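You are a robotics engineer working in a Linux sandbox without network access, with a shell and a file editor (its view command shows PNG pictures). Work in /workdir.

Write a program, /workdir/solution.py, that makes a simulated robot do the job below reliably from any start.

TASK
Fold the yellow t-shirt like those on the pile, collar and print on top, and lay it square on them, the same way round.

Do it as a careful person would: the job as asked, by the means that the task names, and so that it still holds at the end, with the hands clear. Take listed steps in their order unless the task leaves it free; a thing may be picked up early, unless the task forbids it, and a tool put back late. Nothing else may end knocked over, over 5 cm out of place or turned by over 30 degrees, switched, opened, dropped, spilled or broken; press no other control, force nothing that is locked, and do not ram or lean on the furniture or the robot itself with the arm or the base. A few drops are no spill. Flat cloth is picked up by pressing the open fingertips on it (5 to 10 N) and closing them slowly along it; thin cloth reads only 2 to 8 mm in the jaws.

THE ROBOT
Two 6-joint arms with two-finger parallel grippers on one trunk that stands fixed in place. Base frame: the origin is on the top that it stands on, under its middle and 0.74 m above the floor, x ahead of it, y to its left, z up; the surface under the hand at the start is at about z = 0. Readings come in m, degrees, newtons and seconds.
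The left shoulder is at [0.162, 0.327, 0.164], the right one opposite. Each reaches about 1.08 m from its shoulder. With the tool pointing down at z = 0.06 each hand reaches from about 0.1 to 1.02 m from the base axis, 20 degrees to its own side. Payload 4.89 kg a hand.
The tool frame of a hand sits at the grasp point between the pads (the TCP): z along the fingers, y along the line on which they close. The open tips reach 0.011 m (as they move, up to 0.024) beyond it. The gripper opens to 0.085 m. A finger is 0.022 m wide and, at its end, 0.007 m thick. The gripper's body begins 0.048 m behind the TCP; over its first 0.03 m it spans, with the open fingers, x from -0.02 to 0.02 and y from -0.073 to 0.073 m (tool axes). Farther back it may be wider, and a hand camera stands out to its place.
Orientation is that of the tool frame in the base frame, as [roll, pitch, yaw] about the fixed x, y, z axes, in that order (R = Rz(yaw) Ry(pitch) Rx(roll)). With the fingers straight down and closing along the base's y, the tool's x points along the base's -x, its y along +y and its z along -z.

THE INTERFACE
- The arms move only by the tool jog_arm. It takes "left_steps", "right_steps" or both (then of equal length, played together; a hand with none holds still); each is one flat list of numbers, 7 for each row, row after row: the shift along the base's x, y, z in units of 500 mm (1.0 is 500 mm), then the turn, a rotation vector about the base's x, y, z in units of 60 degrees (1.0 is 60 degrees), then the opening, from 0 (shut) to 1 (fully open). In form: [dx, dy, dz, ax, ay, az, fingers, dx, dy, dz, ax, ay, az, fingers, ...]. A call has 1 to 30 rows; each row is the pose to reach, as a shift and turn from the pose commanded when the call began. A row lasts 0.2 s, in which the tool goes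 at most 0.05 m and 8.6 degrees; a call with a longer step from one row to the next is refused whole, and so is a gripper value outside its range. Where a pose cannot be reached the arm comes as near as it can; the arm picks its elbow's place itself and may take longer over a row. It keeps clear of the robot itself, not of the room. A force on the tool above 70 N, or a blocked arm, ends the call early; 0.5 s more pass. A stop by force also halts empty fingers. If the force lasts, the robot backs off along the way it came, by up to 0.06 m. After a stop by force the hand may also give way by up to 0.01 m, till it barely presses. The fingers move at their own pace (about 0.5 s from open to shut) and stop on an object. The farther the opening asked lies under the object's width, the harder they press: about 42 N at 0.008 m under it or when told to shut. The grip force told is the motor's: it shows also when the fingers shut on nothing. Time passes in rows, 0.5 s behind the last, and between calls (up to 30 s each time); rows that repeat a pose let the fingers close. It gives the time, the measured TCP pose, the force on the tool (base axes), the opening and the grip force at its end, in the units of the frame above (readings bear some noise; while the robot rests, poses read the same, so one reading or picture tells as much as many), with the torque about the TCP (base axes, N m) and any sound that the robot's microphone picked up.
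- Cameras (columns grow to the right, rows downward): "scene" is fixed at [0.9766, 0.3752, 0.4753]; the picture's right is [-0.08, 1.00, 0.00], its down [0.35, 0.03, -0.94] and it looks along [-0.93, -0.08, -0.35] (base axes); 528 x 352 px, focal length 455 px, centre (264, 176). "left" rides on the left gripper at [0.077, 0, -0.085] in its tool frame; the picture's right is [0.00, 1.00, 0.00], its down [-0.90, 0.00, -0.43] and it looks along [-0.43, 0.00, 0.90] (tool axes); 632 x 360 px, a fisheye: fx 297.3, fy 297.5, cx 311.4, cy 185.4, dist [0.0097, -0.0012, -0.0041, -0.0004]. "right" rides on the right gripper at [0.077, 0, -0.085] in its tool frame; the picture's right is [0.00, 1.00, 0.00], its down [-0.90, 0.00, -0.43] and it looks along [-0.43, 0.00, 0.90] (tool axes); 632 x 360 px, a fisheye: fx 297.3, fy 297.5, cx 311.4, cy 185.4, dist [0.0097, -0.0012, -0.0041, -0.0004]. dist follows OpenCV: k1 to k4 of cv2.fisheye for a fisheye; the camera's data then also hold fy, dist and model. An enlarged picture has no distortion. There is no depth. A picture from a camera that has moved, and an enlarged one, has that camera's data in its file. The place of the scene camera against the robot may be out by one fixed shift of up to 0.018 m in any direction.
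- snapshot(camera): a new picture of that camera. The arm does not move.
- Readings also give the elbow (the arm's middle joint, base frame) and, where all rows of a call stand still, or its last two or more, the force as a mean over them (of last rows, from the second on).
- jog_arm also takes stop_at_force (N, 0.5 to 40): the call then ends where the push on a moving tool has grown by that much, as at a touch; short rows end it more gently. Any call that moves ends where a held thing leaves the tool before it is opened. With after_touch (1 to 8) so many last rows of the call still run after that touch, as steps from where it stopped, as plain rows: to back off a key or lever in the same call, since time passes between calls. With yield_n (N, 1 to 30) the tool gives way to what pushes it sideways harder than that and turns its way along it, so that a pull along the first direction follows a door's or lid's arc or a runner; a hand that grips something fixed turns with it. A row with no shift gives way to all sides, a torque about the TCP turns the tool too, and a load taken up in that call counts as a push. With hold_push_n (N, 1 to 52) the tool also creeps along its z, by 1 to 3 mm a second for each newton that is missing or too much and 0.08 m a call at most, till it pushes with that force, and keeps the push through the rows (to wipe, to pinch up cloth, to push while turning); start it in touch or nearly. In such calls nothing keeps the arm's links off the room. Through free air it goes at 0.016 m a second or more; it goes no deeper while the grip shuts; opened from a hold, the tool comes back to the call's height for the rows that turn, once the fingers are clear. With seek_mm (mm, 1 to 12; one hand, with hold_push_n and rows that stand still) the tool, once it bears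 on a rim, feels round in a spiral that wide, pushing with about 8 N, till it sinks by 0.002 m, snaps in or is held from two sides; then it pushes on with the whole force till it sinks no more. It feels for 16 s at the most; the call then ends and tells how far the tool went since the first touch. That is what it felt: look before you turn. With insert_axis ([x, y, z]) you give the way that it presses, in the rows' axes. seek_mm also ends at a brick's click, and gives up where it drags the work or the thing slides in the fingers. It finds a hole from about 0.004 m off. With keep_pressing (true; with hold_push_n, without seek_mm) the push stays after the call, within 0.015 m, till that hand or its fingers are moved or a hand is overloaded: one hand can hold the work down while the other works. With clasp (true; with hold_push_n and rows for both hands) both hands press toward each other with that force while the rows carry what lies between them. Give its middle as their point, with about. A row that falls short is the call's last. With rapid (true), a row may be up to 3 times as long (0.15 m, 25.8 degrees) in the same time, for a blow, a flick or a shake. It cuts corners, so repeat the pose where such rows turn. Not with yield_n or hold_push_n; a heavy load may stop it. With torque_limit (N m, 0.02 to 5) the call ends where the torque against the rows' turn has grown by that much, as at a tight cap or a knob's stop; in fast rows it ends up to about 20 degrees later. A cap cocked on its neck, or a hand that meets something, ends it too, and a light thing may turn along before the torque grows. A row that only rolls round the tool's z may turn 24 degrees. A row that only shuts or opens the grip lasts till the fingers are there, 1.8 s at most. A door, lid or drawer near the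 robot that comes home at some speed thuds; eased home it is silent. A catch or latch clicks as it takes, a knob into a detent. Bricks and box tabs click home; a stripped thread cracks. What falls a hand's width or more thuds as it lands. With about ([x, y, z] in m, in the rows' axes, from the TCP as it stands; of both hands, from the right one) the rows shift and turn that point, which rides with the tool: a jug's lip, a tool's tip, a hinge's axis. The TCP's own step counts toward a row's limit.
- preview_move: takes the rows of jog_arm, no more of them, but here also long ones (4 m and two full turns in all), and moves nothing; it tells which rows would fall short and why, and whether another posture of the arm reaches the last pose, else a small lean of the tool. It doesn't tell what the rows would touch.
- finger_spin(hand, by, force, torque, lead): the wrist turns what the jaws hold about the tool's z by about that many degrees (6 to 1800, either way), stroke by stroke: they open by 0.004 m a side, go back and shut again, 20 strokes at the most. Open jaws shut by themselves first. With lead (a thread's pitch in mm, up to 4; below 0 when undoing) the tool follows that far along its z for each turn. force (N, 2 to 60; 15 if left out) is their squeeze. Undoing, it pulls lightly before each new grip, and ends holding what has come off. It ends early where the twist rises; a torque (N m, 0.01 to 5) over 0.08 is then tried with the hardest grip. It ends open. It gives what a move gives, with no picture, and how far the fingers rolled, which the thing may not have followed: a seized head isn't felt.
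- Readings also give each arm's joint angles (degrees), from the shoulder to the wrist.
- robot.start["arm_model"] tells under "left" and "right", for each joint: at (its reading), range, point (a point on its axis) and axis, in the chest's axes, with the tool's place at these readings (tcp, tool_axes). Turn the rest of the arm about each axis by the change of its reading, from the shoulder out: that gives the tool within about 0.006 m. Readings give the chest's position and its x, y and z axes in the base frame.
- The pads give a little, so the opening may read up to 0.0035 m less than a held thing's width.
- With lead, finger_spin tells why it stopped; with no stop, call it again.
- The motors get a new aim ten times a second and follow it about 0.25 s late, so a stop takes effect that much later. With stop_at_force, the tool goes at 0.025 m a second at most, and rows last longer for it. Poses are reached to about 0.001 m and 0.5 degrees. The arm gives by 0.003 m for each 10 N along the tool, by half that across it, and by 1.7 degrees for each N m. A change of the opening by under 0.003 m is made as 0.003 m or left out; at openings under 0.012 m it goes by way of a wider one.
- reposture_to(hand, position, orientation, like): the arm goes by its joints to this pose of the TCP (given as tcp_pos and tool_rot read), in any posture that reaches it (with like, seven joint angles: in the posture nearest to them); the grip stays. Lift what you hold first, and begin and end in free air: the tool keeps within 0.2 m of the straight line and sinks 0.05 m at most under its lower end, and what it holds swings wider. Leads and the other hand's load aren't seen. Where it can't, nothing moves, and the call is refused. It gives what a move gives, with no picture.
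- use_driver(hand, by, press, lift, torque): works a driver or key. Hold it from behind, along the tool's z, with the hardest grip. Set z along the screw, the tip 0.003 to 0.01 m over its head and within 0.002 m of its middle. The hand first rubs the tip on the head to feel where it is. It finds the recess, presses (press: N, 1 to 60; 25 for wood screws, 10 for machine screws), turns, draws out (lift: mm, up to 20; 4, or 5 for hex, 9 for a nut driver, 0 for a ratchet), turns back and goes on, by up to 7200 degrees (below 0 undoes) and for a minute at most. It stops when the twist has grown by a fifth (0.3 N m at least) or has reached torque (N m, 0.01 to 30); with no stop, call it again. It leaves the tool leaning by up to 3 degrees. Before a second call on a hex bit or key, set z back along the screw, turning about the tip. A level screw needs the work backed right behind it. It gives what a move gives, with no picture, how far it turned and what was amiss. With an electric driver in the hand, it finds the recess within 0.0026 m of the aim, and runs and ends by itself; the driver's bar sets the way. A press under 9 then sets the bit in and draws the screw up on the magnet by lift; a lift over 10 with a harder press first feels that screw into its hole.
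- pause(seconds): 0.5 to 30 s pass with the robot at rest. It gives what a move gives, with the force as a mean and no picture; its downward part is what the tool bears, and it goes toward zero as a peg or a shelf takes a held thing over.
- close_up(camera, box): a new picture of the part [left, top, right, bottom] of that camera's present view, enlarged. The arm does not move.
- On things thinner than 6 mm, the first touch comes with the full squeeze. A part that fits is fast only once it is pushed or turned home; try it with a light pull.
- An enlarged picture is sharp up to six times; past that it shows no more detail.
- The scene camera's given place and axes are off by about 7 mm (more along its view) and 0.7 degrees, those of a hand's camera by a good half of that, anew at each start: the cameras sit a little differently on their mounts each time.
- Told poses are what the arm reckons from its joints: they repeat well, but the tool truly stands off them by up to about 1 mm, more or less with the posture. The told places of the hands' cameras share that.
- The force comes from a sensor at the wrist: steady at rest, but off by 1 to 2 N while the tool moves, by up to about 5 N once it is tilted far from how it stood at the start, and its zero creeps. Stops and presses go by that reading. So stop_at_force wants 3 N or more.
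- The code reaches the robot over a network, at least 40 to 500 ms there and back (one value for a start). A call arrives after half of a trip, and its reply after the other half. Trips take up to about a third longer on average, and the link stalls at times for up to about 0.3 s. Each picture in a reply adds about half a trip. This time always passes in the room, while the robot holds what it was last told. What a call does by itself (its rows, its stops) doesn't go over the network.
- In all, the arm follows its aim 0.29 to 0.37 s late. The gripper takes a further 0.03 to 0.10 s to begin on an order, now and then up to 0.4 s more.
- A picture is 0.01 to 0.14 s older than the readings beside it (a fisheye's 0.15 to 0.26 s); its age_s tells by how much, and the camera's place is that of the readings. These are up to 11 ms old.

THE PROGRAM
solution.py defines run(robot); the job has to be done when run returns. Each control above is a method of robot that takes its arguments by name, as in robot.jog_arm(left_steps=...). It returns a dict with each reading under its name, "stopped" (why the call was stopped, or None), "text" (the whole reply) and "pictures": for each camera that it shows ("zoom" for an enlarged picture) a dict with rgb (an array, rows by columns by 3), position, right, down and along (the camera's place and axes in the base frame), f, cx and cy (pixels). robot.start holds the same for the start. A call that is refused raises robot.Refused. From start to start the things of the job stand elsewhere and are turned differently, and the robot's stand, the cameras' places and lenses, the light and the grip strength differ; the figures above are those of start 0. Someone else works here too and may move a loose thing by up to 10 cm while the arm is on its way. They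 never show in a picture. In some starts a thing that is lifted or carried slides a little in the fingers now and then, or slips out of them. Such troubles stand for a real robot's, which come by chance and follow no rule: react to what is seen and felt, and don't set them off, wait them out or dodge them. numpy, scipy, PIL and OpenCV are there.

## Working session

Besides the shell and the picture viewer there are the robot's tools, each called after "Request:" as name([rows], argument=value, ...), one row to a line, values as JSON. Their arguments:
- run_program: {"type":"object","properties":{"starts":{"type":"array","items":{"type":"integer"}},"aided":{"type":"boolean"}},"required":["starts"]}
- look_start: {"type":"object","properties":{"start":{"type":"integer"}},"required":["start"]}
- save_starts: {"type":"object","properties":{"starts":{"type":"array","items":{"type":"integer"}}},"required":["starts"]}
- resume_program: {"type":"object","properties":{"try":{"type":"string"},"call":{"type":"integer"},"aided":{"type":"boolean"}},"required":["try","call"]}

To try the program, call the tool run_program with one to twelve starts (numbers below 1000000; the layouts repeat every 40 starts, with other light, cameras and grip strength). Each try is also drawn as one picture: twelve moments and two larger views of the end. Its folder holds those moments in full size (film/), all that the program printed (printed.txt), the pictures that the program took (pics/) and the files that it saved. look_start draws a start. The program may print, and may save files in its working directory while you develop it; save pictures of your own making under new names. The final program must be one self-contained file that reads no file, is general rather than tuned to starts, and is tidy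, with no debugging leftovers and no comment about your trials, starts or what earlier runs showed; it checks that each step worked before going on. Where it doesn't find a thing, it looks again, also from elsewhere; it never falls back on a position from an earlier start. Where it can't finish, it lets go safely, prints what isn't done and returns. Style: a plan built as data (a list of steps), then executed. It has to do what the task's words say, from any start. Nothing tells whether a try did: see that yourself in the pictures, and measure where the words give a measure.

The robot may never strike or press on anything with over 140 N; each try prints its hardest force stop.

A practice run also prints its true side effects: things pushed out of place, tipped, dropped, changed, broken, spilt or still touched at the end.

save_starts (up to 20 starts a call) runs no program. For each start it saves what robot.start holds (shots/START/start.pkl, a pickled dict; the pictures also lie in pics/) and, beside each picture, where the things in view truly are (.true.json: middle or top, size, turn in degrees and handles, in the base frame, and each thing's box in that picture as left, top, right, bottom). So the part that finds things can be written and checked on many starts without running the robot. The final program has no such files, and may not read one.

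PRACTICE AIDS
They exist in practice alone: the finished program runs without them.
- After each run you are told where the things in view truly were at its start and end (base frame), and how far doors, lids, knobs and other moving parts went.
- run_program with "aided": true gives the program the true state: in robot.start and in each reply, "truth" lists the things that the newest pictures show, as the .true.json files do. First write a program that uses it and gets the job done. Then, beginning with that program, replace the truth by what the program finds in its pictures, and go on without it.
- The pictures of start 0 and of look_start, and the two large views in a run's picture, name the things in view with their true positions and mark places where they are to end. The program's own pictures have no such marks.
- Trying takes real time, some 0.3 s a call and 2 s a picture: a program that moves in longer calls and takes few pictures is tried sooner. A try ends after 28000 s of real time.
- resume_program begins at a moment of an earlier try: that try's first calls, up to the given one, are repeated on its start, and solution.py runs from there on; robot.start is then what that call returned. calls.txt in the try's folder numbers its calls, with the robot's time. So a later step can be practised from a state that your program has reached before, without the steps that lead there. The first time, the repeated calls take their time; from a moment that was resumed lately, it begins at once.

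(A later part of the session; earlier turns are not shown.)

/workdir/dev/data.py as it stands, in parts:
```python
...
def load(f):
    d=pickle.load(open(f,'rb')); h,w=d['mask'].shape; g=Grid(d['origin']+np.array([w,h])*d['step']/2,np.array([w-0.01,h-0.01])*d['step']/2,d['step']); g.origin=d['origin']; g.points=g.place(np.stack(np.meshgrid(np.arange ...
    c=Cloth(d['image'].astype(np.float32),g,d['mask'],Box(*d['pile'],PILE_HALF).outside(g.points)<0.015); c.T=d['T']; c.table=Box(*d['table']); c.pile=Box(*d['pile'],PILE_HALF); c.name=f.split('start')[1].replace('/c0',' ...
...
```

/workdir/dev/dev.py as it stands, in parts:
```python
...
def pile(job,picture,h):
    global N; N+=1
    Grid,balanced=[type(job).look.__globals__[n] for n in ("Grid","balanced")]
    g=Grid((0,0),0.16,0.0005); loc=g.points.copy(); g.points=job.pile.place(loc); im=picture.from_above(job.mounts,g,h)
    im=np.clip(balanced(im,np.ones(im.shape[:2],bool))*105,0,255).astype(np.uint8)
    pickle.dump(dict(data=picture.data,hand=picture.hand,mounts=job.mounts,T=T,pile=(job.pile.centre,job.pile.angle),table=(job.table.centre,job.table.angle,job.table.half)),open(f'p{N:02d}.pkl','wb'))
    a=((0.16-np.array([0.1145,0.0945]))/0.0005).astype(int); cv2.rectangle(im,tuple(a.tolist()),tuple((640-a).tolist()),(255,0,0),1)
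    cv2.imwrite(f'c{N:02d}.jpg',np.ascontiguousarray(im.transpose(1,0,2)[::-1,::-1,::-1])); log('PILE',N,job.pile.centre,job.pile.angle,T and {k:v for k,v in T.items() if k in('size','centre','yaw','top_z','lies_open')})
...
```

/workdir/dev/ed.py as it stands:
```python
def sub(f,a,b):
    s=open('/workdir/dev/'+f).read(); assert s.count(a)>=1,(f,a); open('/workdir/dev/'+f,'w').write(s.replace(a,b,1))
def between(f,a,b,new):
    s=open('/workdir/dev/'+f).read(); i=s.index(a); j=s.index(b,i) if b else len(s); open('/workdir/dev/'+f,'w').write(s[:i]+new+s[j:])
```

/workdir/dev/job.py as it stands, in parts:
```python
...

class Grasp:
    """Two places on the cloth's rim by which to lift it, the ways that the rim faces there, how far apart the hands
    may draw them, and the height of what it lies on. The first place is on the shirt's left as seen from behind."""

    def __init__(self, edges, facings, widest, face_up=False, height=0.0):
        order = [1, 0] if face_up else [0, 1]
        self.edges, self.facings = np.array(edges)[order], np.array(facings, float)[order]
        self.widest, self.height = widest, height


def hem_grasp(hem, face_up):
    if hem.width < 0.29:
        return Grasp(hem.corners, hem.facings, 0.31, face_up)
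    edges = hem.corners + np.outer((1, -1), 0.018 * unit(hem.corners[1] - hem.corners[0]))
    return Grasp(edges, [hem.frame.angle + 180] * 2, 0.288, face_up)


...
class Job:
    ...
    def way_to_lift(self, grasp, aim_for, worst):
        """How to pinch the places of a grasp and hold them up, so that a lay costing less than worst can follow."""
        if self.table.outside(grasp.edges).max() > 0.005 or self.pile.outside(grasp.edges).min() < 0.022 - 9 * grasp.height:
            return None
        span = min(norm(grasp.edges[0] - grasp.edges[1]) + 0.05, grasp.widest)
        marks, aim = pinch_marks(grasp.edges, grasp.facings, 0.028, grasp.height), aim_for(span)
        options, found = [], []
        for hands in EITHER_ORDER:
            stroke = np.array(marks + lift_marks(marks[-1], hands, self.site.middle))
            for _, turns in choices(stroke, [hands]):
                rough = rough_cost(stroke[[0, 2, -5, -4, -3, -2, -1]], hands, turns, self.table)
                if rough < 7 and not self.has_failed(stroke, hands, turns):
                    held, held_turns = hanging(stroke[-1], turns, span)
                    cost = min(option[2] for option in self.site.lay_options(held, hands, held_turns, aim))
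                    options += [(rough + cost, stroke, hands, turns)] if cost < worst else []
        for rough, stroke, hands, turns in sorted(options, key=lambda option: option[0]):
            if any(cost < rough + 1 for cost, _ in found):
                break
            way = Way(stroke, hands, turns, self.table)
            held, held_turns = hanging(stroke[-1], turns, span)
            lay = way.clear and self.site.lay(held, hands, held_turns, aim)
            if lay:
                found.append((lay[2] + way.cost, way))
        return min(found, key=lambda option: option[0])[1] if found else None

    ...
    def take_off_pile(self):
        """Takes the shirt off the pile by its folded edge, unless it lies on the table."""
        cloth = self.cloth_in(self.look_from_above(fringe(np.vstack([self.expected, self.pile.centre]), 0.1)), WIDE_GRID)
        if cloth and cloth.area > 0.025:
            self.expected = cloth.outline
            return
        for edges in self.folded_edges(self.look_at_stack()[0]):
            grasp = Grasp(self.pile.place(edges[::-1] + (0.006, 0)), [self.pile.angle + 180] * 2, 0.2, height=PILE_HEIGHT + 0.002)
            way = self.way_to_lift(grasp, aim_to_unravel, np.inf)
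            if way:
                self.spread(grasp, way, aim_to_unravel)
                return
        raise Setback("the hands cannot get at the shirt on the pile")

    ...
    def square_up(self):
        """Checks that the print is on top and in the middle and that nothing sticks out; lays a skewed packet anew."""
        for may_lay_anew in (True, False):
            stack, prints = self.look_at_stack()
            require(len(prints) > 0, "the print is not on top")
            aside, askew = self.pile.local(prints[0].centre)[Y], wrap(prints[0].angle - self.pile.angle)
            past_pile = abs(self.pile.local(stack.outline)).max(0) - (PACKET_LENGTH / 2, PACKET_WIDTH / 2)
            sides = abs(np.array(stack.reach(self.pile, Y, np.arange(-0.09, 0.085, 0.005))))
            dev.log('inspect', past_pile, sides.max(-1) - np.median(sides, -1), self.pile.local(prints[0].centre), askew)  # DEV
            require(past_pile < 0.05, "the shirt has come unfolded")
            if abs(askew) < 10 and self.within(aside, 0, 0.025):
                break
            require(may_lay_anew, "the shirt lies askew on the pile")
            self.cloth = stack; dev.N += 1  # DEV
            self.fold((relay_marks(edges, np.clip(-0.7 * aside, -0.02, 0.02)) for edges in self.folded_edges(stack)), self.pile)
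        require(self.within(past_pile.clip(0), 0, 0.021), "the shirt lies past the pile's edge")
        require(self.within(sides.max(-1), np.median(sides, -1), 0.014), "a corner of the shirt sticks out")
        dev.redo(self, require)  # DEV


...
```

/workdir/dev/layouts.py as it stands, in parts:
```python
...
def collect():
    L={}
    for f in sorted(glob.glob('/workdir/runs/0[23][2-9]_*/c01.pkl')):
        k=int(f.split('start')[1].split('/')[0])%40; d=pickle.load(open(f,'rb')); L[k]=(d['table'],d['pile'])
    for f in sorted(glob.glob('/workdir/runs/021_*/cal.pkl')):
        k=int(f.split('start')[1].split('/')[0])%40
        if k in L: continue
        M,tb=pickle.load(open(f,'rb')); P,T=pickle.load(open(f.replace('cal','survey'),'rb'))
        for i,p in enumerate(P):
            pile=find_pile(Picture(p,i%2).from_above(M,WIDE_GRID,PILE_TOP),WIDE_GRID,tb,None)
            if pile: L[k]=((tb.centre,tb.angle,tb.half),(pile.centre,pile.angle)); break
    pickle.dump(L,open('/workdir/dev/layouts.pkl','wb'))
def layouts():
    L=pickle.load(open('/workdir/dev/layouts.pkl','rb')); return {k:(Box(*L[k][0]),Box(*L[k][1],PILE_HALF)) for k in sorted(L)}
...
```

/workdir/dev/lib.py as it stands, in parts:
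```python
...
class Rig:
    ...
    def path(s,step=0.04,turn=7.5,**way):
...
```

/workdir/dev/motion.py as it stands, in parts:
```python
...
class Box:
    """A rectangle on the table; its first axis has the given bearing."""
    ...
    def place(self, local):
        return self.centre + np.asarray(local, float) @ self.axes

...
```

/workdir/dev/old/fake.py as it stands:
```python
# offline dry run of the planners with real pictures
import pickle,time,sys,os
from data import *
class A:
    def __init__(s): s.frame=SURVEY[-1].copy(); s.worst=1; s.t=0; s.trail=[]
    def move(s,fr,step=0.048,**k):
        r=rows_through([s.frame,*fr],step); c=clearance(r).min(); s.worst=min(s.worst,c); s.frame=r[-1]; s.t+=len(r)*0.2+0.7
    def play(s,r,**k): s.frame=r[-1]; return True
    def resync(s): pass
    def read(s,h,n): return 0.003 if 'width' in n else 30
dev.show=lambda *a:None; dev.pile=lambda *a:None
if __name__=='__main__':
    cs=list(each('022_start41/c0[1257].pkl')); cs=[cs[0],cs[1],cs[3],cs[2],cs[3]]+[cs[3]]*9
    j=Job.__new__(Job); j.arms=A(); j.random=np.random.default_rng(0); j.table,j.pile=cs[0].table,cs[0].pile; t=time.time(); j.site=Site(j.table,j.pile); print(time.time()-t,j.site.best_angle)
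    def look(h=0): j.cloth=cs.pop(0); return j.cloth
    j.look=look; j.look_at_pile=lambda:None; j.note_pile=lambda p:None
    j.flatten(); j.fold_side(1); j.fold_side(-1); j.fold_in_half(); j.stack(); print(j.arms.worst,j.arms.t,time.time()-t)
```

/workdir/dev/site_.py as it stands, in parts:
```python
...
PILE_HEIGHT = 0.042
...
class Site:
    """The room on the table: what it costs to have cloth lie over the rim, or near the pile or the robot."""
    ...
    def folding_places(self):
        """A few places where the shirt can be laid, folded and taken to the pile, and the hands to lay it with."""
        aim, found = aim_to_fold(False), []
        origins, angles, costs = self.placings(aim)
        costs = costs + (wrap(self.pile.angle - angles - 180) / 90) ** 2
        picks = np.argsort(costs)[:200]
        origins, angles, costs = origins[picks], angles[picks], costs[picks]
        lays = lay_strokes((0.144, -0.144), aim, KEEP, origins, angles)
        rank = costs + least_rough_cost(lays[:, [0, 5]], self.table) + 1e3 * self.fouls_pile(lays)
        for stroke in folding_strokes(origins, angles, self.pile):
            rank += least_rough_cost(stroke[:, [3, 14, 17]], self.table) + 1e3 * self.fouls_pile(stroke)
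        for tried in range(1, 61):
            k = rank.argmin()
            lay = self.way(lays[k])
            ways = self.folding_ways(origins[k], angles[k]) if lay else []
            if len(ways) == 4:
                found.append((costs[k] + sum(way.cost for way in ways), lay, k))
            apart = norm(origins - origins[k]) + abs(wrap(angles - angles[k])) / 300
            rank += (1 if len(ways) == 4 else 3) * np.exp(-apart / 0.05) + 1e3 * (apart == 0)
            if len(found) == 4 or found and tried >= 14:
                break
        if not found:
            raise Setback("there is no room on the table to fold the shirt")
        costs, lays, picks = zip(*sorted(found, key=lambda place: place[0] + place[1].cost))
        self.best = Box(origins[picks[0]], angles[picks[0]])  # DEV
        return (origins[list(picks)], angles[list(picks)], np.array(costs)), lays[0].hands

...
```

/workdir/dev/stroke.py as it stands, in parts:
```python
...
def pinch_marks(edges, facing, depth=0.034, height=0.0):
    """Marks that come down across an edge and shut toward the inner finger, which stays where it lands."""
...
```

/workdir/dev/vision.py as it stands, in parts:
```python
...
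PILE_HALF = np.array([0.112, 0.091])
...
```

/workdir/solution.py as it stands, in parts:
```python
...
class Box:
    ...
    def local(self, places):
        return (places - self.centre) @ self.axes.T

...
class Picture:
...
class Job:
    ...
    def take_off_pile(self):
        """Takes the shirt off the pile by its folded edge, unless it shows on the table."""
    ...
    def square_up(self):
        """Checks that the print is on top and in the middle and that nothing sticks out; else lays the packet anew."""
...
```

```bash
cd /workdir/dev && cat > /tmp/e2.py <<'EOF'
import sys; sys.path.insert(0,'/workdir/dev')
from ed import *
between('job.py','class Grasp:','def hem_grasp','''class Grasp:
    """Two places on the cloth's rim by which to lift it, the ways that the rim faces there, how far apart the hands
    may draw them, the height of what it lies on and how deep a pinch takes it. The first place is on the shirt's left
    as seen from behind."""

    def __init__(self, edges, facings, widest, face_up=False, height=0.0, depth=0.028):
        order = [1, 0] if face_up else [0, 1]
        self.edges, self.facings = np.array(edges)[order], np.array(facings, float)[order]
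        self.widest, self.height, self.depth = widest, height, depth


''')
sub('job.py','pinch_marks(grasp.edges, grasp.facings, 0.028, grasp.height)','pinch_marks(grasp.edges, grasp.facings, grasp.depth, grasp.height)')
sub('job.py','Grasp(self.pile.place(edges[::-1] + (0.006, 0)), [self.pile.angle + 180] * 2, 0.2, height=PILE_HEIGHT + 0.002)','Grasp(self.pile.place(edges), [self.pile.angle + 180] * 2, 0.2, True, PILE_HEIGHT + 0.002, 0.034)')
sub('job.py','cloth.area > 0.025','cloth.area > 0.02')
sub('job.py','        dev.redo(self, require)  # DEV\n','')
EOF
python3 /tmp/e2.py; cat fake.py; cat > /tmp/t802.py <<'EOF'
import sys; sys.path.insert(0,'/workdir/dev')
from layouts import *
import time,pickle
d=pickle.load(open('/workdir/runs/040_start802/c01.pkl','rb'))
tb=Box(*d['table']); pile=Box(*d['pile'],PILE_HALF)
t=time.time()
try:
    s=Site(tb,pile); print(np.c_[s.known['fold',0.16]],s.hands,time.time()-t)
except Setback as e: print(e,time.time()-t)
EOF
OMP_NUM_THREADS=1 timeout 200 python3 /tmp/t802.py
```

```text
# offline kinematic dry run of the whole job with a made-up shirt
import pickle,time,sys,os,io,contextlib
import job as J
from layouts import *
class A:
    def __init__(s,tb): s.frame=SURVEY[-1].copy(); s.reply={}; s.worst=1; s.t=0; s.trail=[]; s.tb=tb; s.over=0
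    def move(s,fr,step=0.048,**k):
        r=rows_through([s.frame,*fr],step)
        if clearance(r).min()<0 or overreach(*arm_links(r)[:2],s.tb).max()>0.1:
            import traceback; who=[f.name for f in traceback.extract_stack()][-4:-1]; print('   tight',who,round(clearance(r).min(),3),round(overreach(*arm_links(r)[:2],s.tb).max(),3)); pickle.dump((s.frame,fr,s.tb),open(f'/tmp/route_{time.time():.2f}.pkl','wb'))
        pass; s.worst=min(s.worst,clearance(r).min()); s.over=max(s.over,overreach(*arm_links(r)[:2],s.tb).max()); s.frame=r[-1]; s.t+=len(r)*0.2+0.7
    def play(s,r,**k):
        s.frame=r[min(len(r)-1,5)]; return len(r)<6
    def resync(s): pass
    def read(s,h,n): return 0.003 if 'width' in n else 30
dev.show=lambda *a:None; dev.pile=lambda *a:None
G=Grid((0.3,0),np.array([0.6,0.7]),0.002)
def full(p): p=np.array(p); return np.concatenate([p,p[::-1]*(1,-1)])
SH=np.array([(0,0.159),(0.23,0.162),(0.26,0.186),(0.3,0.21),(0.34,0.182),(0.38,0.133),(0.425,0.05)])
class F(Job):
    def __init__(s,tb,pile,seed):
        s.arms=A(tb); s.random=np.random.default_rng(0); s.r=np.random.default_rng(seed); s.table,s.pile=tb,pile; s.site=Site(tb,pile); s.steps=[]; s.lays=[]; s.failed_picks=[]; s.way_back=[]; s.lenience=0; s.stacked=None
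        s.state(Box(s.site.middle-(0.1,0),0,(0,0)),np.array([(-0.03,0.02),(0.05,0.11),(0.15,0.1),(0.2,-0.02),(0.18,-0.12),(0.05,-0.08)]),False)
    def state(s,fr,poly,up): s.fr,s.poly,s.up=fr,poly,up
    def look(s,h=0.0):
        m=np.zeros(G.points.shape[:2],np.uint8); cv2.fillPoly(m,[np.rint((s.fr.place(s.poly)-G.origin)/G.step).astype(np.int32)],1)
        s.cloth=Cloth(None,G,(m>0)&(s.pile.outside(G.points)>0.015),s.pile.outside(G.points)<0.015); J.find_prints=lambda *a:[Box(s.fr.place((0.305,0)),s.fr.angle,PILE_HALF)] if s.up else []
        s.go(*(lambda f:(f,[f]))(viewpoint(fringe(s.cloth.outline,0.03),s.arms.frame,s.table)[1])); return s.cloth
    def look_at_pile(s): return None
    def note_pile(s,p): return True
    def spread(s,g,w,a):
        aim,place,held=Job.spread(s,g,w,a); c=held[:,:2].mean(0); flip=held[0,LEAN]>0; ang=held[0,FACING]-(0 if flip else 180); s.steps.append(aim.name[:3]+'F'*int(flip)+f'{wrap(ang):.0f}')
        s.lays.append(s.expected); ang+=s.r.normal()*3; up=s.up^flip
        if aim.name=='unravel':
            a2=ang+s.r.choice([0,180])+s.r.uniform(-45,45); s.state(Box(c+0.19*heading(ang)-0.19*heading(a2),a2,(0,0)),full(SH*(0.9,0.9)),bool(s.r.random()<0.5))
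        elif aim.name=='untwist': s.state(Box(c+0.34*heading(ang),ang+180,(0,0)),full(SH*(0.85,1)),up)
        else: s.state(Box(c-0.01*heading(ang),ang,(0,0)),full(SH*(0.7 if aim.name=='turn' else 1,1)),up)
        return aim,place,held
    def fold(s,folds,frame):
        folds=list(folds); marks=folds[0]; Job.fold(s,folds,frame); p=s.poly.copy(); facing=marks[0][0,FACING]
        if facing==180: p[:,0]=p[:,0].clip(0.205)
        else: p[:,1]=np.sign(facing)*np.minimum(np.sign(facing)*p[:,1],0.081+p[:,0]*0.036)
        s.poly=p
if __name__=='__main__':
    seed=int(sys.argv[1]); ims=[]
    for k,(tb,pile) in layouts().items():
        if sys.argv[2:] and str(k) not in sys.argv[2:]: continue
        t=time.time(); log=[]; dev.log=lambda *a:log.append(a); res='ok'
        try: j=F(tb,pile,seed+k); ts=time.time()-t
        except Setback as e: print(k,e); continue
        try: j.flatten(); j.fold_side(1); j.fold_side(-1); j.fold_in_half(); j.stack(); Job.fold(j,[relay_marks(np.array([(-0.118,-0.07),(-0.118,0.07)]),0.01)],j.pile)
        except Setback as e: res=str(e)
        print(k,res,' '.join(j.steps),f'least {j.site.least_cost:.1f} room {j.arms.worst:.3f} over {j.arms.over:.3f} t {j.arms.t:.0f} cpu {ts:.0f}/{time.time()-t:.0f}','lay',[round(float(a[a.index("cost") +1]),1) for a in [[x if isinstance(x,(str,float)) else 0 for x in a] for a in log if a[0]=='lay']],'fold',[round(float(a[1]),1) for a in log if a[0] in('fold','stack')],*[a for a in log if a[0]=='BLOCKED'],flush=True)
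        im,px=canvas(k,tb,pile,170 if len(sys.argv)>8 else 380)
        for i,e in enumerate(j.lays): n=len(e)//2; cv2.polylines(im,[px(np.concatenate([e[:n],e[n:][::-1]]))],True,[(200,200,0),(0,160,0),(200,0,200),(255,0,0)][i%4] if i<len(j.lays)-1 else (0,0,255),1)
        cv2.imwrite(f'/tmp/f{k:02d}.png',im)
there is no room on the table to fold the shirt 133.50409603118896
```

```bash
cd /workdir/dev && sed -i 's/for tried in range(1, 61):/for tried in range(1, 25):/' site_.py && cat > /tmp/t802b.py <<'EOF'
import sys; sys.path.insert(0,'/workdir/dev')
from layouts import *
import time,pickle
d=pickle.load(open('/workdir/runs/040_start802/c01.pkl','rb'))
tb=Box(*d['table']); pile=Box(*d['pile'],PILE_HALF)
print(layouts()[2][1].centre,layouts()[2][1].angle,layouts()[2][0].centre,layouts()[2][0].half,tb.centre,tb.half)
class S(Site):
    def way(s,st,**k):
        w=Site.way(s,st,**k)
        if len(st)==12: print('\n   lay',st[5,:,:2].mean(0),w and round(float(w.cost),1),end=' ',flush=True)
        return w
    def folding_ways(s,o,a):
        w=Site.folding_ways(s,o,a); print('   ',o,a,[(round(float(x.cost),1),x.hands) for x in w],end='',flush=True)
        return w
t=time.time()
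try:
    s=S(tb,pile); print(np.c_[s.known['fold',0.16]],s.hands,time.time()-t)
except Setback as e: print(e,time.time()-t)
EOF
export OMP_NUM_THREADS=1 OPENBLAS_NUM_THREADS=1; (timeout 70 python3 /tmp/t802b.py > /tmp/o1.txt 2>&1 &) ; timeout 100 python3 fake.py 1 12 > /tmp/o2.txt 2>&1; sleep 10; cat /tmp/o1.txt; echo; cat /tmp/o2.txt
```

```text
[0.425 0.148] 143.32632915152072 [0.098 0.016] [0.622 0.356] [0.099 0.014] [0.622 0.358]

   lay [0.159 0.216] 1.5     [0.155 0.23 ] -75.0 []
   lay [0.073 0.157] None 
   lay [0.146 0.156] None 
   lay [ 0.074 -0.238] 3.1     [ 0.065 -0.25 ] 52.5 [(0.1, (1, 0)), (0.5, (1, 0))]
   lay [ 0.104 -0.268] 3.5     [ 0.095 -0.28 ] 52.5 [(0.3, (1, 0)), (0.7, (1, 0))]
   lay [0.163 0.157] None 
   lay [ 0.088 -0.282] 3.4     [ 0.08  -0.295] 60.0 []
   lay [0.137 0.026] None 
   lay [ 0.063 -0.032] 1.9     [ 0.05  -0.025] -30.0 []
   lay [0.086 0.141] None 
   lay [ 0.074 -0.268] None 
   lay [ 0.117 -0.282] 3.1     [ 0.11  -0.295] 60.0 [(0.5, (1, 0)), (0.5, (1, 0))]
   lay [0.161 0.186] 1.7     [0.155 0.2  ] -67.5 []
   lay [ 0.077 -0.034] 2.0     [ 0.065 -0.025] -37.5 [(1.1, (0, 1))]
   lay [-0.009 -0.244] None 
   lay [0.084 0.216] None 
   lay [ 0.095 -0.012] None 
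   lay [ 0.064 -0.076] 2.8 
12 ok unrF-22 opeF-15 unt-180 fol-22 least 1.4 room 0.004 over 0.028 t 154 cpu 15/31 lay [1.5, 1.3, 1.2, 1.9] fold [0.0, 0.6, 0.2, 0.4, 0.4]
```

```bash
cd /workdir/dev && cat > /tmp/t41.py <<'EOF'
import sys; sys.path.insert(0,'/workdir/dev')
from fake import *
import glob
k=int(sys.argv[1]); fs=sorted(glob.glob(f'/workdir/runs/040_start{k}/p[0-9]*.pkl')); d=pickle.load(open(fs[1],'rb'))
tb=Box(*d['table']); pile=Box(*d['pile'],PILE_HALF)
class H(F):
    def look_at_pile(s): return Picture(d['data'],d['hand'])
    def look_from_above(s,p): return Picture(d['data'],d['hand'])
    def spread(s,g,w,a): print('spread',s.pile.local(g.edges),w.cost,w.marks[3]); return Job.spread(s,g,w,a)
    fold=Job.fold
j=H(tb,pile,1); j.mounts=d['mounts']; j.expected=np.array([[0.3,0.0]])
try: j.square_up(); print('square')
except Setback as e: print('setback',e)
j.take_off_pile(); print('taken')
EOF
export OMP_NUM_THREADS=1 OPENBLAS_NUM_THREADS=1; ls /workdir/runs | grep ^040; (timeout 100 python3 /tmp/t41.py 729 > /tmp/o1.txt 2>&1 &) ; timeout 100 python3 /tmp/t41.py 748 > /tmp/o2.txt 2>&1; sleep 4; cat /tmp/o1.txt; echo; cat /tmp/o2.txt; python3 build.py; cd ..; python3 -m py_compile solution.py; grep -n "dev\.\|DEV" solution.py; python3 -m pyflakes solution.py 2>&1 | head
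```

```text
040_start729
040_start745
040_start747
040_start748
040_start751
040_start753
040_start755
040_start756
040_start758
040_start779
040_start790
040_start802
inspect [0.006 0.008] [0.006 0.002] [ 0.014 -0.006] -0.58
square
spread [[-0.115  0.07 ]
 [-0.112 -0.07 ]] 1.4732534935478099 [[  0.167  -0.13    0.045 178.001   0.      0.039  24.   ]
 [  0.166  -0.27    0.045 178.001   0.      0.039  24.   ]]
lay unravel (0, 1) span 0.188 [0.575 0.23 ] -165.0 flip True cost 1.568 pick 1.473 way 0.722
taken

inspect [ 0.017 -0.   ] [0.004 0.001] [ 0.023 -0.015] -3.399
square
spread [[-0.11   0.07 ]
 [-0.114 -0.07 ]] 0.0 [[  0.411   0.058   0.045 352.929   0.      0.039  24.   ]
 [  0.432   0.196   0.045 352.929   0.      0.039  24.   ]]
lay unravel (1, 0) span 0.188 [ 0.56 -0.25] 165.0 flip False cost 2.882 pick 0.0 way 0.991
taken
1599 lines
python3.13: No module named pyflakes
```

Request:
run_program(starts=[803,804,805,806,807,808,809,810,811,812,813,814])

```text
start 803: the program ran to its end; ended at 255 s after 90 calls; force stops 0; side effects: none; picture: runs/041_start803/film.png
truly, at the start (base frame, m): yellow painting t-shirt middle [0.335, -0.006, 0.026], its own corners (two of the hem, then the upper outer ends) [[0.317, -0.001, 0.001], [0.354, -0.056, 0.001], [0.379, -0.091, 0.005], [0.264, 0.063, 0.001]], the middle of its top edge [0.343, -0.121, 0.001], 24% lying open; folded yellow t-shirt middle [0.313, 0.291, 0.031], turned 122.0 degrees; folded yellow t-shirt middle [0.311, 0.302, 0.01], turned 119.0 degrees
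truly, at the end (base frame, m): yellow painting t-shirt middle [0.315, 0.301, 0.056], its own corners (two of the hem, then the upper outer ends) [[0.275, 0.213, 0.043], [0.216, 0.356, 0.042], [0.246, 0.355, 0.055], [0.312, 0.261, 0.047]], the middle of its top edge [0.201, 0.243, 0.036], 31% lying open
The shirt is folded and lies on the pile.

start 804: the program ran to its end; ended at 222 s after 91 calls; force stops 0; side effects: none; picture: runs/041_start804/film.png
truly, at the start (base frame, m): yellow painting t-shirt middle [0.406, 0.05, 0.026], its own corners (two of the hem, then the upper outer ends) [[0.387, 0.047, 0.001], [0.444, 0.013, 0.001], [0.481, -0.009, 0.005], [0.313, 0.083, 0.001]], the middle of its top edge [0.461, -0.051, 0.001], 24% lying open; folded yellow t-shirt middle [0.374, 0.312, 0.031], turned 94.0 degrees; folded yellow t-shirt middle [0.372, 0.318, 0.01], turned 91.0 degrees
truly, at the end (base frame, m): yellow painting t-shirt middle [0.386, 0.313, 0.056], its own corners (two of the hem, then the upper outer ends) [[0.318, 0.254, 0.047], [0.316, 0.335, 0.047], [0.357, 0.338, 0.05], [0.365, 0.287, 0.054]], the middle of its top edge [0.262, 0.295, 0.042], 28% lying open
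The shirt is folded and lies on the pile.

start 805: the program ran to its end; ended at 234 s after 92 calls; force stops 0; side effects: none; picture: runs/041_start805/film.png
truly, at the start (base frame, m): yellow painting t-shirt middle [0.386, -0.103, 0.026], its own corners (two of the hem, then the upper outer ends) [[0.368, -0.107, 0.001], [0.428, -0.135, 0.001], [0.467, -0.153, 0.005], [0.29, -0.08, 0.001]], the middle of its top edge [0.452, -0.197, 0.001], 24% lying open; folded yellow t-shirt middle [0.329, 0.267, 0.031], turned 82.0 degrees; folded yellow t-shirt middle [0.332, 0.281, 0.01], turned 79.0 degrees
truly, at the end (base frame, m): yellow painting t-shirt middle [0.346, 0.268, 0.058], its own corners (two of the hem, then the upper outer ends) [[0.26, 0.25, 0.046], [0.285, 0.313, 0.047], [0.317, 0.261, 0.066], [0.292, 0.29, 0.056]], the middle of its top edge [0.227, 0.293, 0.043], 28% lying open
The shirt is folded and lies on the pile.

start 806: the program ran to its end; ended at 576 s after 184 calls; force stops 0; side effects: none; picture: runs/041_start806/film.png
truly, at the start (base frame, m): yellow painting t-shirt middle [0.41, -0.099, 0.026], its own corners (two of the hem, then the upper outer ends) [[0.391, -0.099, 0.001], [0.444, -0.14, 0.001], [0.478, -0.165, 0.005], [0.321, -0.056, 0.001]], the middle of its top edge [0.454, -0.205, 0.001], 24% lying open; folded yellow t-shirt middle [0.455, 0.191, 0.031], turned 120.0 degrees; folded yellow t-shirt middle [0.453, 0.202, 0.01], turned 118.0 degrees
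truly, at the end (base frame, m): yellow painting t-shirt middle [0.473, 0.204, 0.058], its own corners (two of the hem, then the upper outer ends) [[0.421, 0.105, 0.046], [0.39, 0.186, 0.051], [0.438, 0.235, 0.053], [0.494, 0.178, 0.052]], the middle of its top edge [0.381, 0.135, 0.043], 27% lying open
The shirt is folded and lies on the pile.

start 807: the program ran to its end; ended at 237 s after 92 calls; force stops 0; side effects: none; picture: runs/041_start807/film.png
truly, at the start (base frame, m): yellow painting t-shirt middle [0.474, -0.008, 0.026], its own corners (two of the hem, then the upper outer ends) [[0.456, -0.001, 0.001], [0.49, -0.059, 0.001], [0.512, -0.094, 0.005], [0.407, 0.065, 0.001]], the middle of its top edge [0.475, -0.123, 0.001], 24% lying open; folded yellow t-shirt middle [0.477, 0.311, 0.031], turned 121.0 degrees; folded yellow t-shirt middle [0.475, 0.322, 0.01], turned 118.0 degrees
truly, at the end (base frame, m): yellow painting t-shirt middle [0.485, 0.319, 0.058], its own corners (two of the hem, then the upper outer ends) [[0.442, 0.213, 0.045], [0.403, 0.311, 0.051], [0.454, 0.368, 0.05], [0.474, 0.293, 0.053]], the middle of its top edge [0.386, 0.259, 0.043], 29% lying open
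The shirt is folded and lies on the pile.

start 808: the program ran to its end; ended at 269 s after 108 calls; force stops 0; side effects: none; picture: runs/041_start808/film.png
truly, at the start (base frame, m): yellow painting t-shirt middle [0.379, -0.089, 0.026], its own corners (two of the hem, then the upper outer ends) [[0.361, -0.093, 0.001], [0.42, -0.123, 0.001], [0.458, -0.142, 0.005], [0.284, -0.064, 0.001]], the middle of its top edge [0.442, -0.186, 0.001], 24% lying open; folded yellow t-shirt middle [0.339, 0.265, 0.031], turned 65.0 degrees; folded yellow t-shirt middle [0.345, 0.267, 0.01], turned 62.0 degrees
truly, at the end (base frame, m): yellow painting t-shirt middle [0.36, 0.26, 0.058], its own corners (two of the hem, then the upper outer ends) [[0.272, 0.255, 0.044], [0.317, 0.332, 0.047], [0.357, 0.277, 0.063], [0.343, 0.29, 0.047]], the middle of its top edge [0.244, 0.302, 0.043], 28% lying open
The shirt is folded and lies on the pile.

start 809: the program ran to its end; ended at 267 s after 108 calls; force stops 0; side effects: none; picture: runs/041_start809/film.png
truly, at the start (base frame, m): yellow painting t-shirt middle [0.204, 0.06, 0.026], its own corners (two of the hem, then the upper outer ends) [[0.223, 0.06, 0.001], [0.171, 0.101, 0.001], [0.138, 0.127, 0.005], [0.292, 0.015, 0.001]], the middle of its top edge [0.163, 0.167, 0.001], 24% lying open; folded yellow t-shirt middle [0.267, -0.203, 0.031], turned -93.0 degrees; folded yellow t-shirt middle [0.265, -0.214, 0.01], turned -95.0 degrees
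truly, at the end (base frame, m): yellow painting t-shirt middle [0.259, -0.208, 0.057], its own corners (two of the hem, then the upper outer ends) [[0.323, -0.18, 0.045], [0.322, -0.282, 0.043], [0.295, -0.231, 0.05], [0.298, -0.171, 0.054]], the middle of its top edge [0.377, -0.224, 0.043], 29% lying open
The shirt is folded and lies on the pile.

start 810: the program ran to its end; ended at 250 s after 91 calls; force stops 0; side effects: none; picture: runs/041_start810/film.png
truly, at the start (base frame, m): yellow painting t-shirt middle [0.395, -0.026, 0.026], its own corners (two of the hem, then the upper outer ends) [[0.377, -0.022, 0.001], [0.419, -0.074, 0.001], [0.447, -0.106, 0.005], [0.319, 0.036, 0.001]], the middle of its top edge [0.414, -0.14, 0.001], 24% lying open; folded yellow t-shirt middle [0.321, 0.283, 0.031], turned 66.0 degrees; folded yellow t-shirt middle [0.327, 0.285, 0.01], turned 63.0 degrees
truly, at the end (base frame, m): yellow painting t-shirt middle [0.335, 0.277, 0.057], its own corners (two of the hem, then the upper outer ends) [[0.251, 0.268, 0.051], [0.305, 0.359, 0.056], [0.33, 0.319, 0.046], [0.304, 0.255, 0.049]], the middle of its top edge [0.223, 0.326, 0.043], 29% lying open
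The shirt is folded and lies on the pile.

start 811: the program ran to its end; ended at 257 s after 105 calls; force stops 0; side effects: none; picture: runs/041_start811/film.png
truly, at the start (base frame, m): yellow painting t-shirt middle [0.483, -0.071, 0.026], its own corners (two of the hem, then the upper outer ends) [[0.464, -0.069, 0.001], [0.512, -0.116, 0.001], [0.542, -0.146, 0.005], [0.4, -0.017, 0.001]], the middle of its top edge [0.513, -0.182, 0.001], 24% lying open; folded yellow t-shirt middle [0.376, 0.296, 0.031], turned 92.0 degrees; folded yellow t-shirt middle [0.377, 0.304, 0.01], turned 89.0 degrees
truly, at the end (base frame, m): yellow painting t-shirt middle [0.385, 0.295, 0.057], its own corners (two of the hem, then the upper outer ends) [[0.319, 0.232, 0.043], [0.313, 0.333, 0.045], [0.349, 0.338, 0.06], [0.36, 0.253, 0.054]], the middle of its top edge [0.267, 0.28, 0.043], 27% lying open
The shirt is folded and lies on the pile.

start 812: the program ran to its end; ended at 332 s after 122 calls; force stops 0; side effects: none; picture: runs/041_start812/film.png
truly, at the start (base frame, m): yellow painting t-shirt middle [0.347, 0.001, 0.026], its own corners (two of the hem, then the upper outer ends) [[0.328, 0.0, 0.001], [0.382, -0.04, 0.001], [0.416, -0.064, 0.005], [0.258, 0.043, 0.001]], the middle of its top edge [0.392, -0.105, 0.001], 24% lying open; folded yellow t-shirt middle [0.38, 0.265, 0.031], turned 123.0 degrees; folded yellow t-shirt middle [0.377, 0.276, 0.01], turned 120.0 degrees
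truly, at the end (base frame, m): yellow painting t-shirt middle [0.386, 0.272, 0.057], its own corners (two of the hem, then the upper outer ends) [[0.348, 0.202, 0.048], [0.306, 0.257, 0.043], [0.337, 0.32, 0.059], [0.397, 0.211, 0.059]], the middle of its top edge [0.284, 0.216, 0.043], 27% lying open
The shirt is folded and lies on the pile.

start 813: the program ran to its end; ended at 450 s after 170 calls; force stops 0; side effects: none; picture: runs/041_start813/film.png
truly, at the start (base frame, m): yellow painting t-shirt middle [0.335, -0.089, 0.026], its own corners (two of the hem, then the upper outer ends) [[0.317, -0.095, 0.001], [0.38, -0.118, 0.001], [0.42, -0.133, 0.005], [0.238, -0.073, 0.001]], the middle of its top edge [0.408, -0.178, 0.001], 24% lying open; folded yellow t-shirt middle [0.293, 0.238, 0.031], turned 88.0 degrees
truly, at the end (base frame, m): yellow painting t-shirt middle [0.305, 0.242, 0.059], its own corners (two of the hem, then the upper outer ends) [[0.258, 0.216, 0.043], [0.272, 0.293, 0.045], [0.267, 0.308, 0.043], [0.25, 0.248, 0.052]], the middle of its top edge [0.198, 0.242, 0.043], 28% lying open
The shirt is folded and lies on the pile.

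start 814: the program ran to its end; ended at 284 s after 106 calls; force stops 0; side effects: none; picture: runs/041_start814/film.png
truly, at the start (base frame, m): yellow painting t-shirt middle [0.403, 0.06, 0.026], its own corners (two of the hem, then the upper outer ends) [[0.384, 0.058, 0.001], [0.441, 0.022, 0.001], [0.477, 0.0, 0.005], [0.311, 0.095, 0.001]], the middle of its top edge [0.457, -0.042, 0.001], 24% lying open; folded yellow t-shirt middle [0.336, 0.268, 0.031], turned 58.0 degrees; folded yellow t-shirt middle [0.343, 0.27, 0.01], turned 56.0 degrees
truly, at the end (base frame, m): yellow painting t-shirt middle [0.349, 0.269, 0.058], its own corners (two of the hem, then the upper outer ends) [[0.277, 0.289, 0.047], [0.317, 0.339, 0.049], [0.359, 0.294, 0.055], [0.307, 0.249, 0.056]], the middle of its top edge [0.262, 0.35, 0.043], 28% lying open
The shirt is folded and lies on the pile.
```

```bash
cd /workdir && cp solution.py dev/old/solution_041.py; cd dev && OMP_NUM_THREADS=1 timeout 500 python3 judge.py 041
```

```text
803 past (collar,fold,left,right) cm [ 1.4 -0.   0.3  1.8] bulge [0.6 0.5] print (array([ 2.3, -0.3]), -3) seen pile off [-0.2 -0. ] -0.1
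804 past (collar,fold,left,right) cm [1.  0.3 1.  0.1] bulge [0.9 0.3] print (array([1.4, 0.4]), 2) seen pile off [-0.1 -0.2] -1.0
805 past (collar,fold,left,right) cm [0.1 0.4 0.  0.6] bulge [0.3 0.2] print (array([1.1, 0.5]), -2) seen pile off [-0.  -0.1] 1.0
806 past (collar,fold,left,right) cm [-0.   0.7 -0.   0.2] bulge [0.3 0.4] print (array([0.5, 0.6]), 5) seen pile off [-0.  -0.2] 0.8
807 past (collar,fold,left,right) cm [ 0.3  0.  -0.1  0.8] bulge [0.2 0.3] print (array([ 1.5, -0.6]), -1) seen pile off [-0.  -0.2] 0.3
808 past (collar,fold,left,right) cm [ 0.1  0.5 -0.2  0.6] bulge [0.2 0.1] print (array([ 1.1, -0.1]), 4) seen pile off [-0.  -0.1] 2.1
809 past (collar,fold,left,right) cm [ 1.  -0.3 -0.1  1.7] bulge [0.3 1.2] print (array([ 1.9, -0.4]), -5) seen pile off [-0.   0.1] 0.8
810 past (collar,fold,left,right) cm [0.4 0.9 0.5 0.5] bulge [0.6 0.5] print (array([1.1, 0.2]), 2) seen pile off [-0.1 -0.4] 0.0
811 past (collar,fold,left,right) cm [ 0.6 -0.2  0.5 -0.2] bulge [0.7 0.4] print (array([1.6, 0.7]), 6) seen pile off [ 0.1 -0.1] 0.6
812 past (collar,fold,left,right) cm [ 0.1 -0.5 -0.5 -0.2] bulge [0.3 0.3] print (array([ 1.8, -1.6]), -2) seen pile off [-0.  -0.2] -1.0
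813 past (collar,fold,left,right) cm [0.1 0.5 1.2 0.7] bulge [0.6 0.5] print (array([2.2, 2. ]), 10) seen pile off [-0.2 -0.1] 2.0
814 past (collar,fold,left,right) cm [ 0.4  0.3 -0.1  0.9] bulge [0.4 0.4] print (array([ 1.5, -1.4]), -6) seen pile off [-0.1  0. ] 1.7
```

View /workdir/dev/v.png

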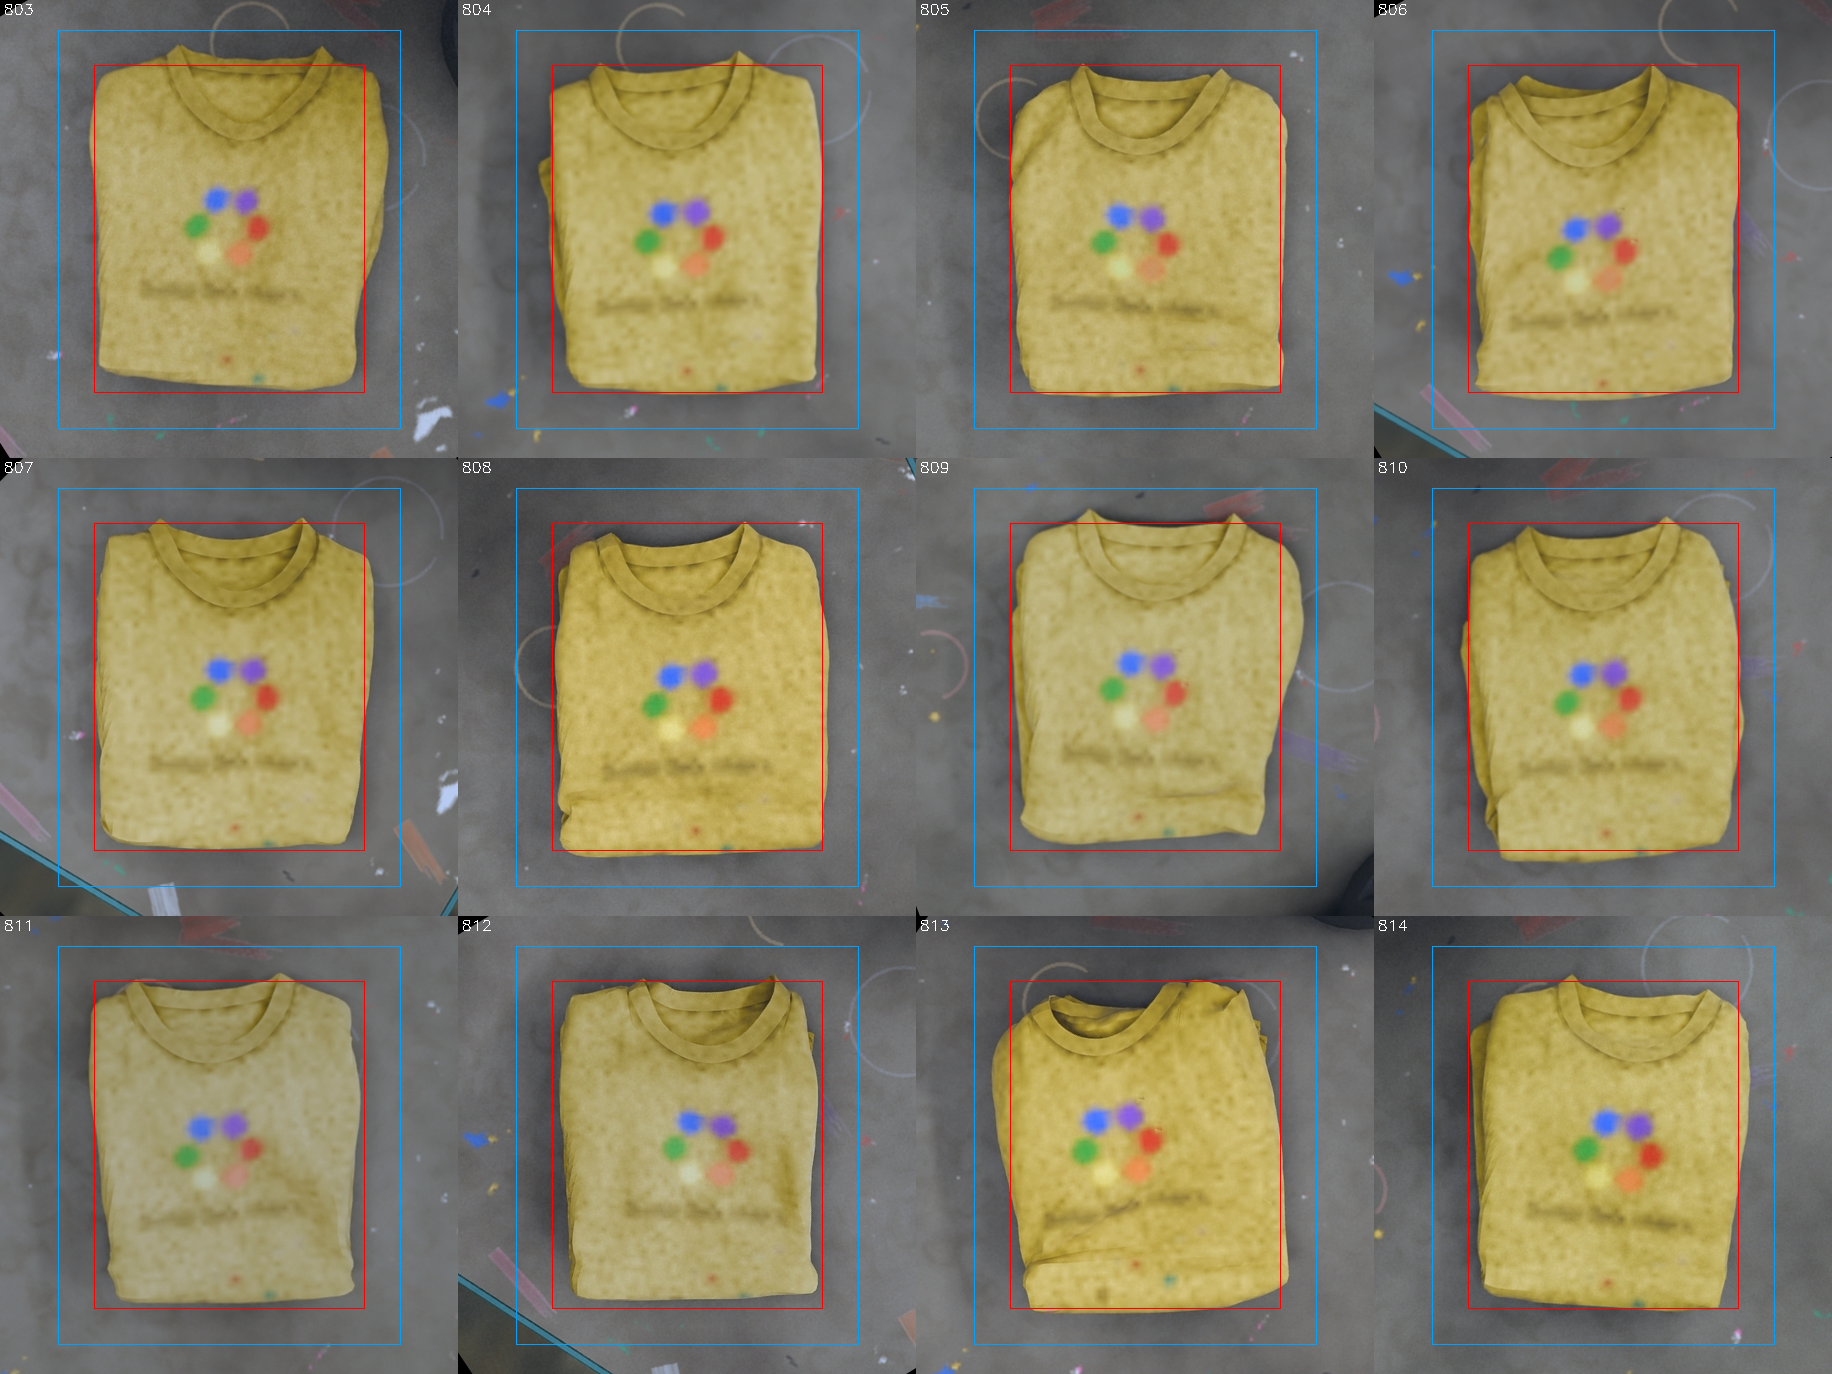

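```bash
cd /workdir && for s in 803 804 805 806 807 808 809 810 811 812 813 814; do echo "== $s: $(cat runs/041_start$s/printed.txt | tr '\n' '|')  zooms: $(ls runs/041_start$s/pics/*zoom.png | wc -l)"; done; head -c 1200 runs/041_start813/calls.txt; echo; grep -il "left the\|slip\|thud\|leaves" runs/041_start*/calls.txt; awk '{print $0}' runs/041_start8*/calls.txt | grep -io "stopped.*" | sort | uniq -c | sort -rn | head
```

```text
== 803: The shirt is folded and lies on the pile.|  zooms: 10
== 804: The shirt is folded and lies on the pile.|  zooms: 10
== 805: The shirt is folded and lies on the pile.|  zooms: 10
== 806: The shirt is folded and lies on the pile.|  zooms: 19
== 807: The shirt is folded and lies on the pile.|  zooms: 10
== 808: The shirt is folded and lies on the pile.|  zooms: 12
== 809: The shirt is folded and lies on the pile.|  zooms: 12
== 810: The shirt is folded and lies on the pile.|  zooms: 10
== 811: The shirt is folded and lies on the pile.|  zooms: 11
== 812: The shirt is folded and lies on the pile.|  zooms: 13
== 813: The shirt is folded and lies on the pile.|  zooms: 18
== 814: The shirt is folded and lies on the pile.|  zooms: 12
1 2.1 s jog_arm
2 2.2 s snapshot
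3 2.3 s snapshot
4 4.2 s jog_arm
5 4.3 s snapshot
6 4.5 s snapshot
7 7.0 s jog_arm
8 7.1 s snapshot
9 7.5 s snapshot
10 11.8 s jog_arm
11 11.9 s snapshot
12 12.3 s close_up
13 33.7 s jog_arm
14 36.0 s jog_arm
15 41.1 s jog_arm
16 43.0 s jog_arm
17 45.9 s jog_arm
18 50.1 s jog_arm
19 54.5 s jog_arm
20 56.6 s jog_arm
21 59.9 s jog_arm
22 60.0 s snapshot
23 60.5 s close_up
24 65.6 s jog_arm
25 68.0 s jog_arm
26 72.2 s jog_arm
27 74.1 s jog_arm
28 77.0 s jog_arm
29 81.2 s jog_arm
30 83.5 s jog_arm
31 86.6 s jog_arm
32 86.7 s snapshot
33 87.1 s close_up
34 92.2 s jog_arm
35 94.5 s jog_arm
36 99.0 s jog_arm
37 102.0 s jog_arm
38 106.0 s jog_arm
39 110.2 s jog_arm
40 112.3 s jog_arm
41 114.8 s jog_arm
42 114.9 s snapshot
43 115.2 s close_up
44 122.9 s jog_arm
45 125.2 s jog_arm
46 129.6 s jog_arm
47 132.9 s jog_arm
48 136.8 s jog_arm
49 140.7 s jog_arm
50 142.8 s jog_arm
51 145.4 s jog_arm
52 145.5 s snapshot
53 145.9 s close_up
54 150.5 s jog_arm
55 152.8 s jog_arm
56 158.3 s jog_arm
57 159.5 s jog_arm
58 161.9 s jog_arm
59 166.6 s jog_arm
60 171.1 s jog_arm
61 173.2 s jog_arm
62 178.0 s jog_arm
63 178.0 s snapshot
64 178.4 s close_up
65 184.3 s jog_arm
6
```

```bash
cd /workdir && cat dev/mont.py; python3 dev/mont.py 7 270 'runs/041_start813/pics/*zoom.png' 'runs/041_start806/pics/*zoom.png'
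```

```text
import sys,glob,cv2,numpy as np,os
cols,w=int(sys.argv[1]),int(sys.argv[2]); ims=[]
for pat in sys.argv[3:]:
    for f in sorted(glob.glob(pat)):
        im=cv2.imread(f); s=w/im.shape[1]; im=cv2.resize(im,None,fx=s,fy=s,interpolation=cv2.INTER_AREA if s<1 else cv2.INTER_CUBIC)[:, :w]
        im=np.pad(im,((0,0),(0,w-im.shape[1]),(0,0)))
        cv2.putText(im,f.replace('runs/','').replace('start','').replace('.png','').replace('.jpg','')[-28:],(3,12),0,0.4,(0,255,255),1); ims.append(im)
rows=[]
for i in range(0,len(ims),cols):
    r=ims[i:i+cols]; h=max(m.shape[0] for m in r); r=[np.pad(m,((0,h-m.shape[0]),(0,0),(0,0))) for m in r]
    r=np.hstack(r); rows.append(np.pad(r,((0,0),(0,w*cols-r.shape[1]),(0,0))))
if os.path.exists('/workdir/dev/v.png'): os.remove('/workdir/dev/v.png')
cv2.imwrite('/workdir/dev/v.png',np.vstack(rows))
```

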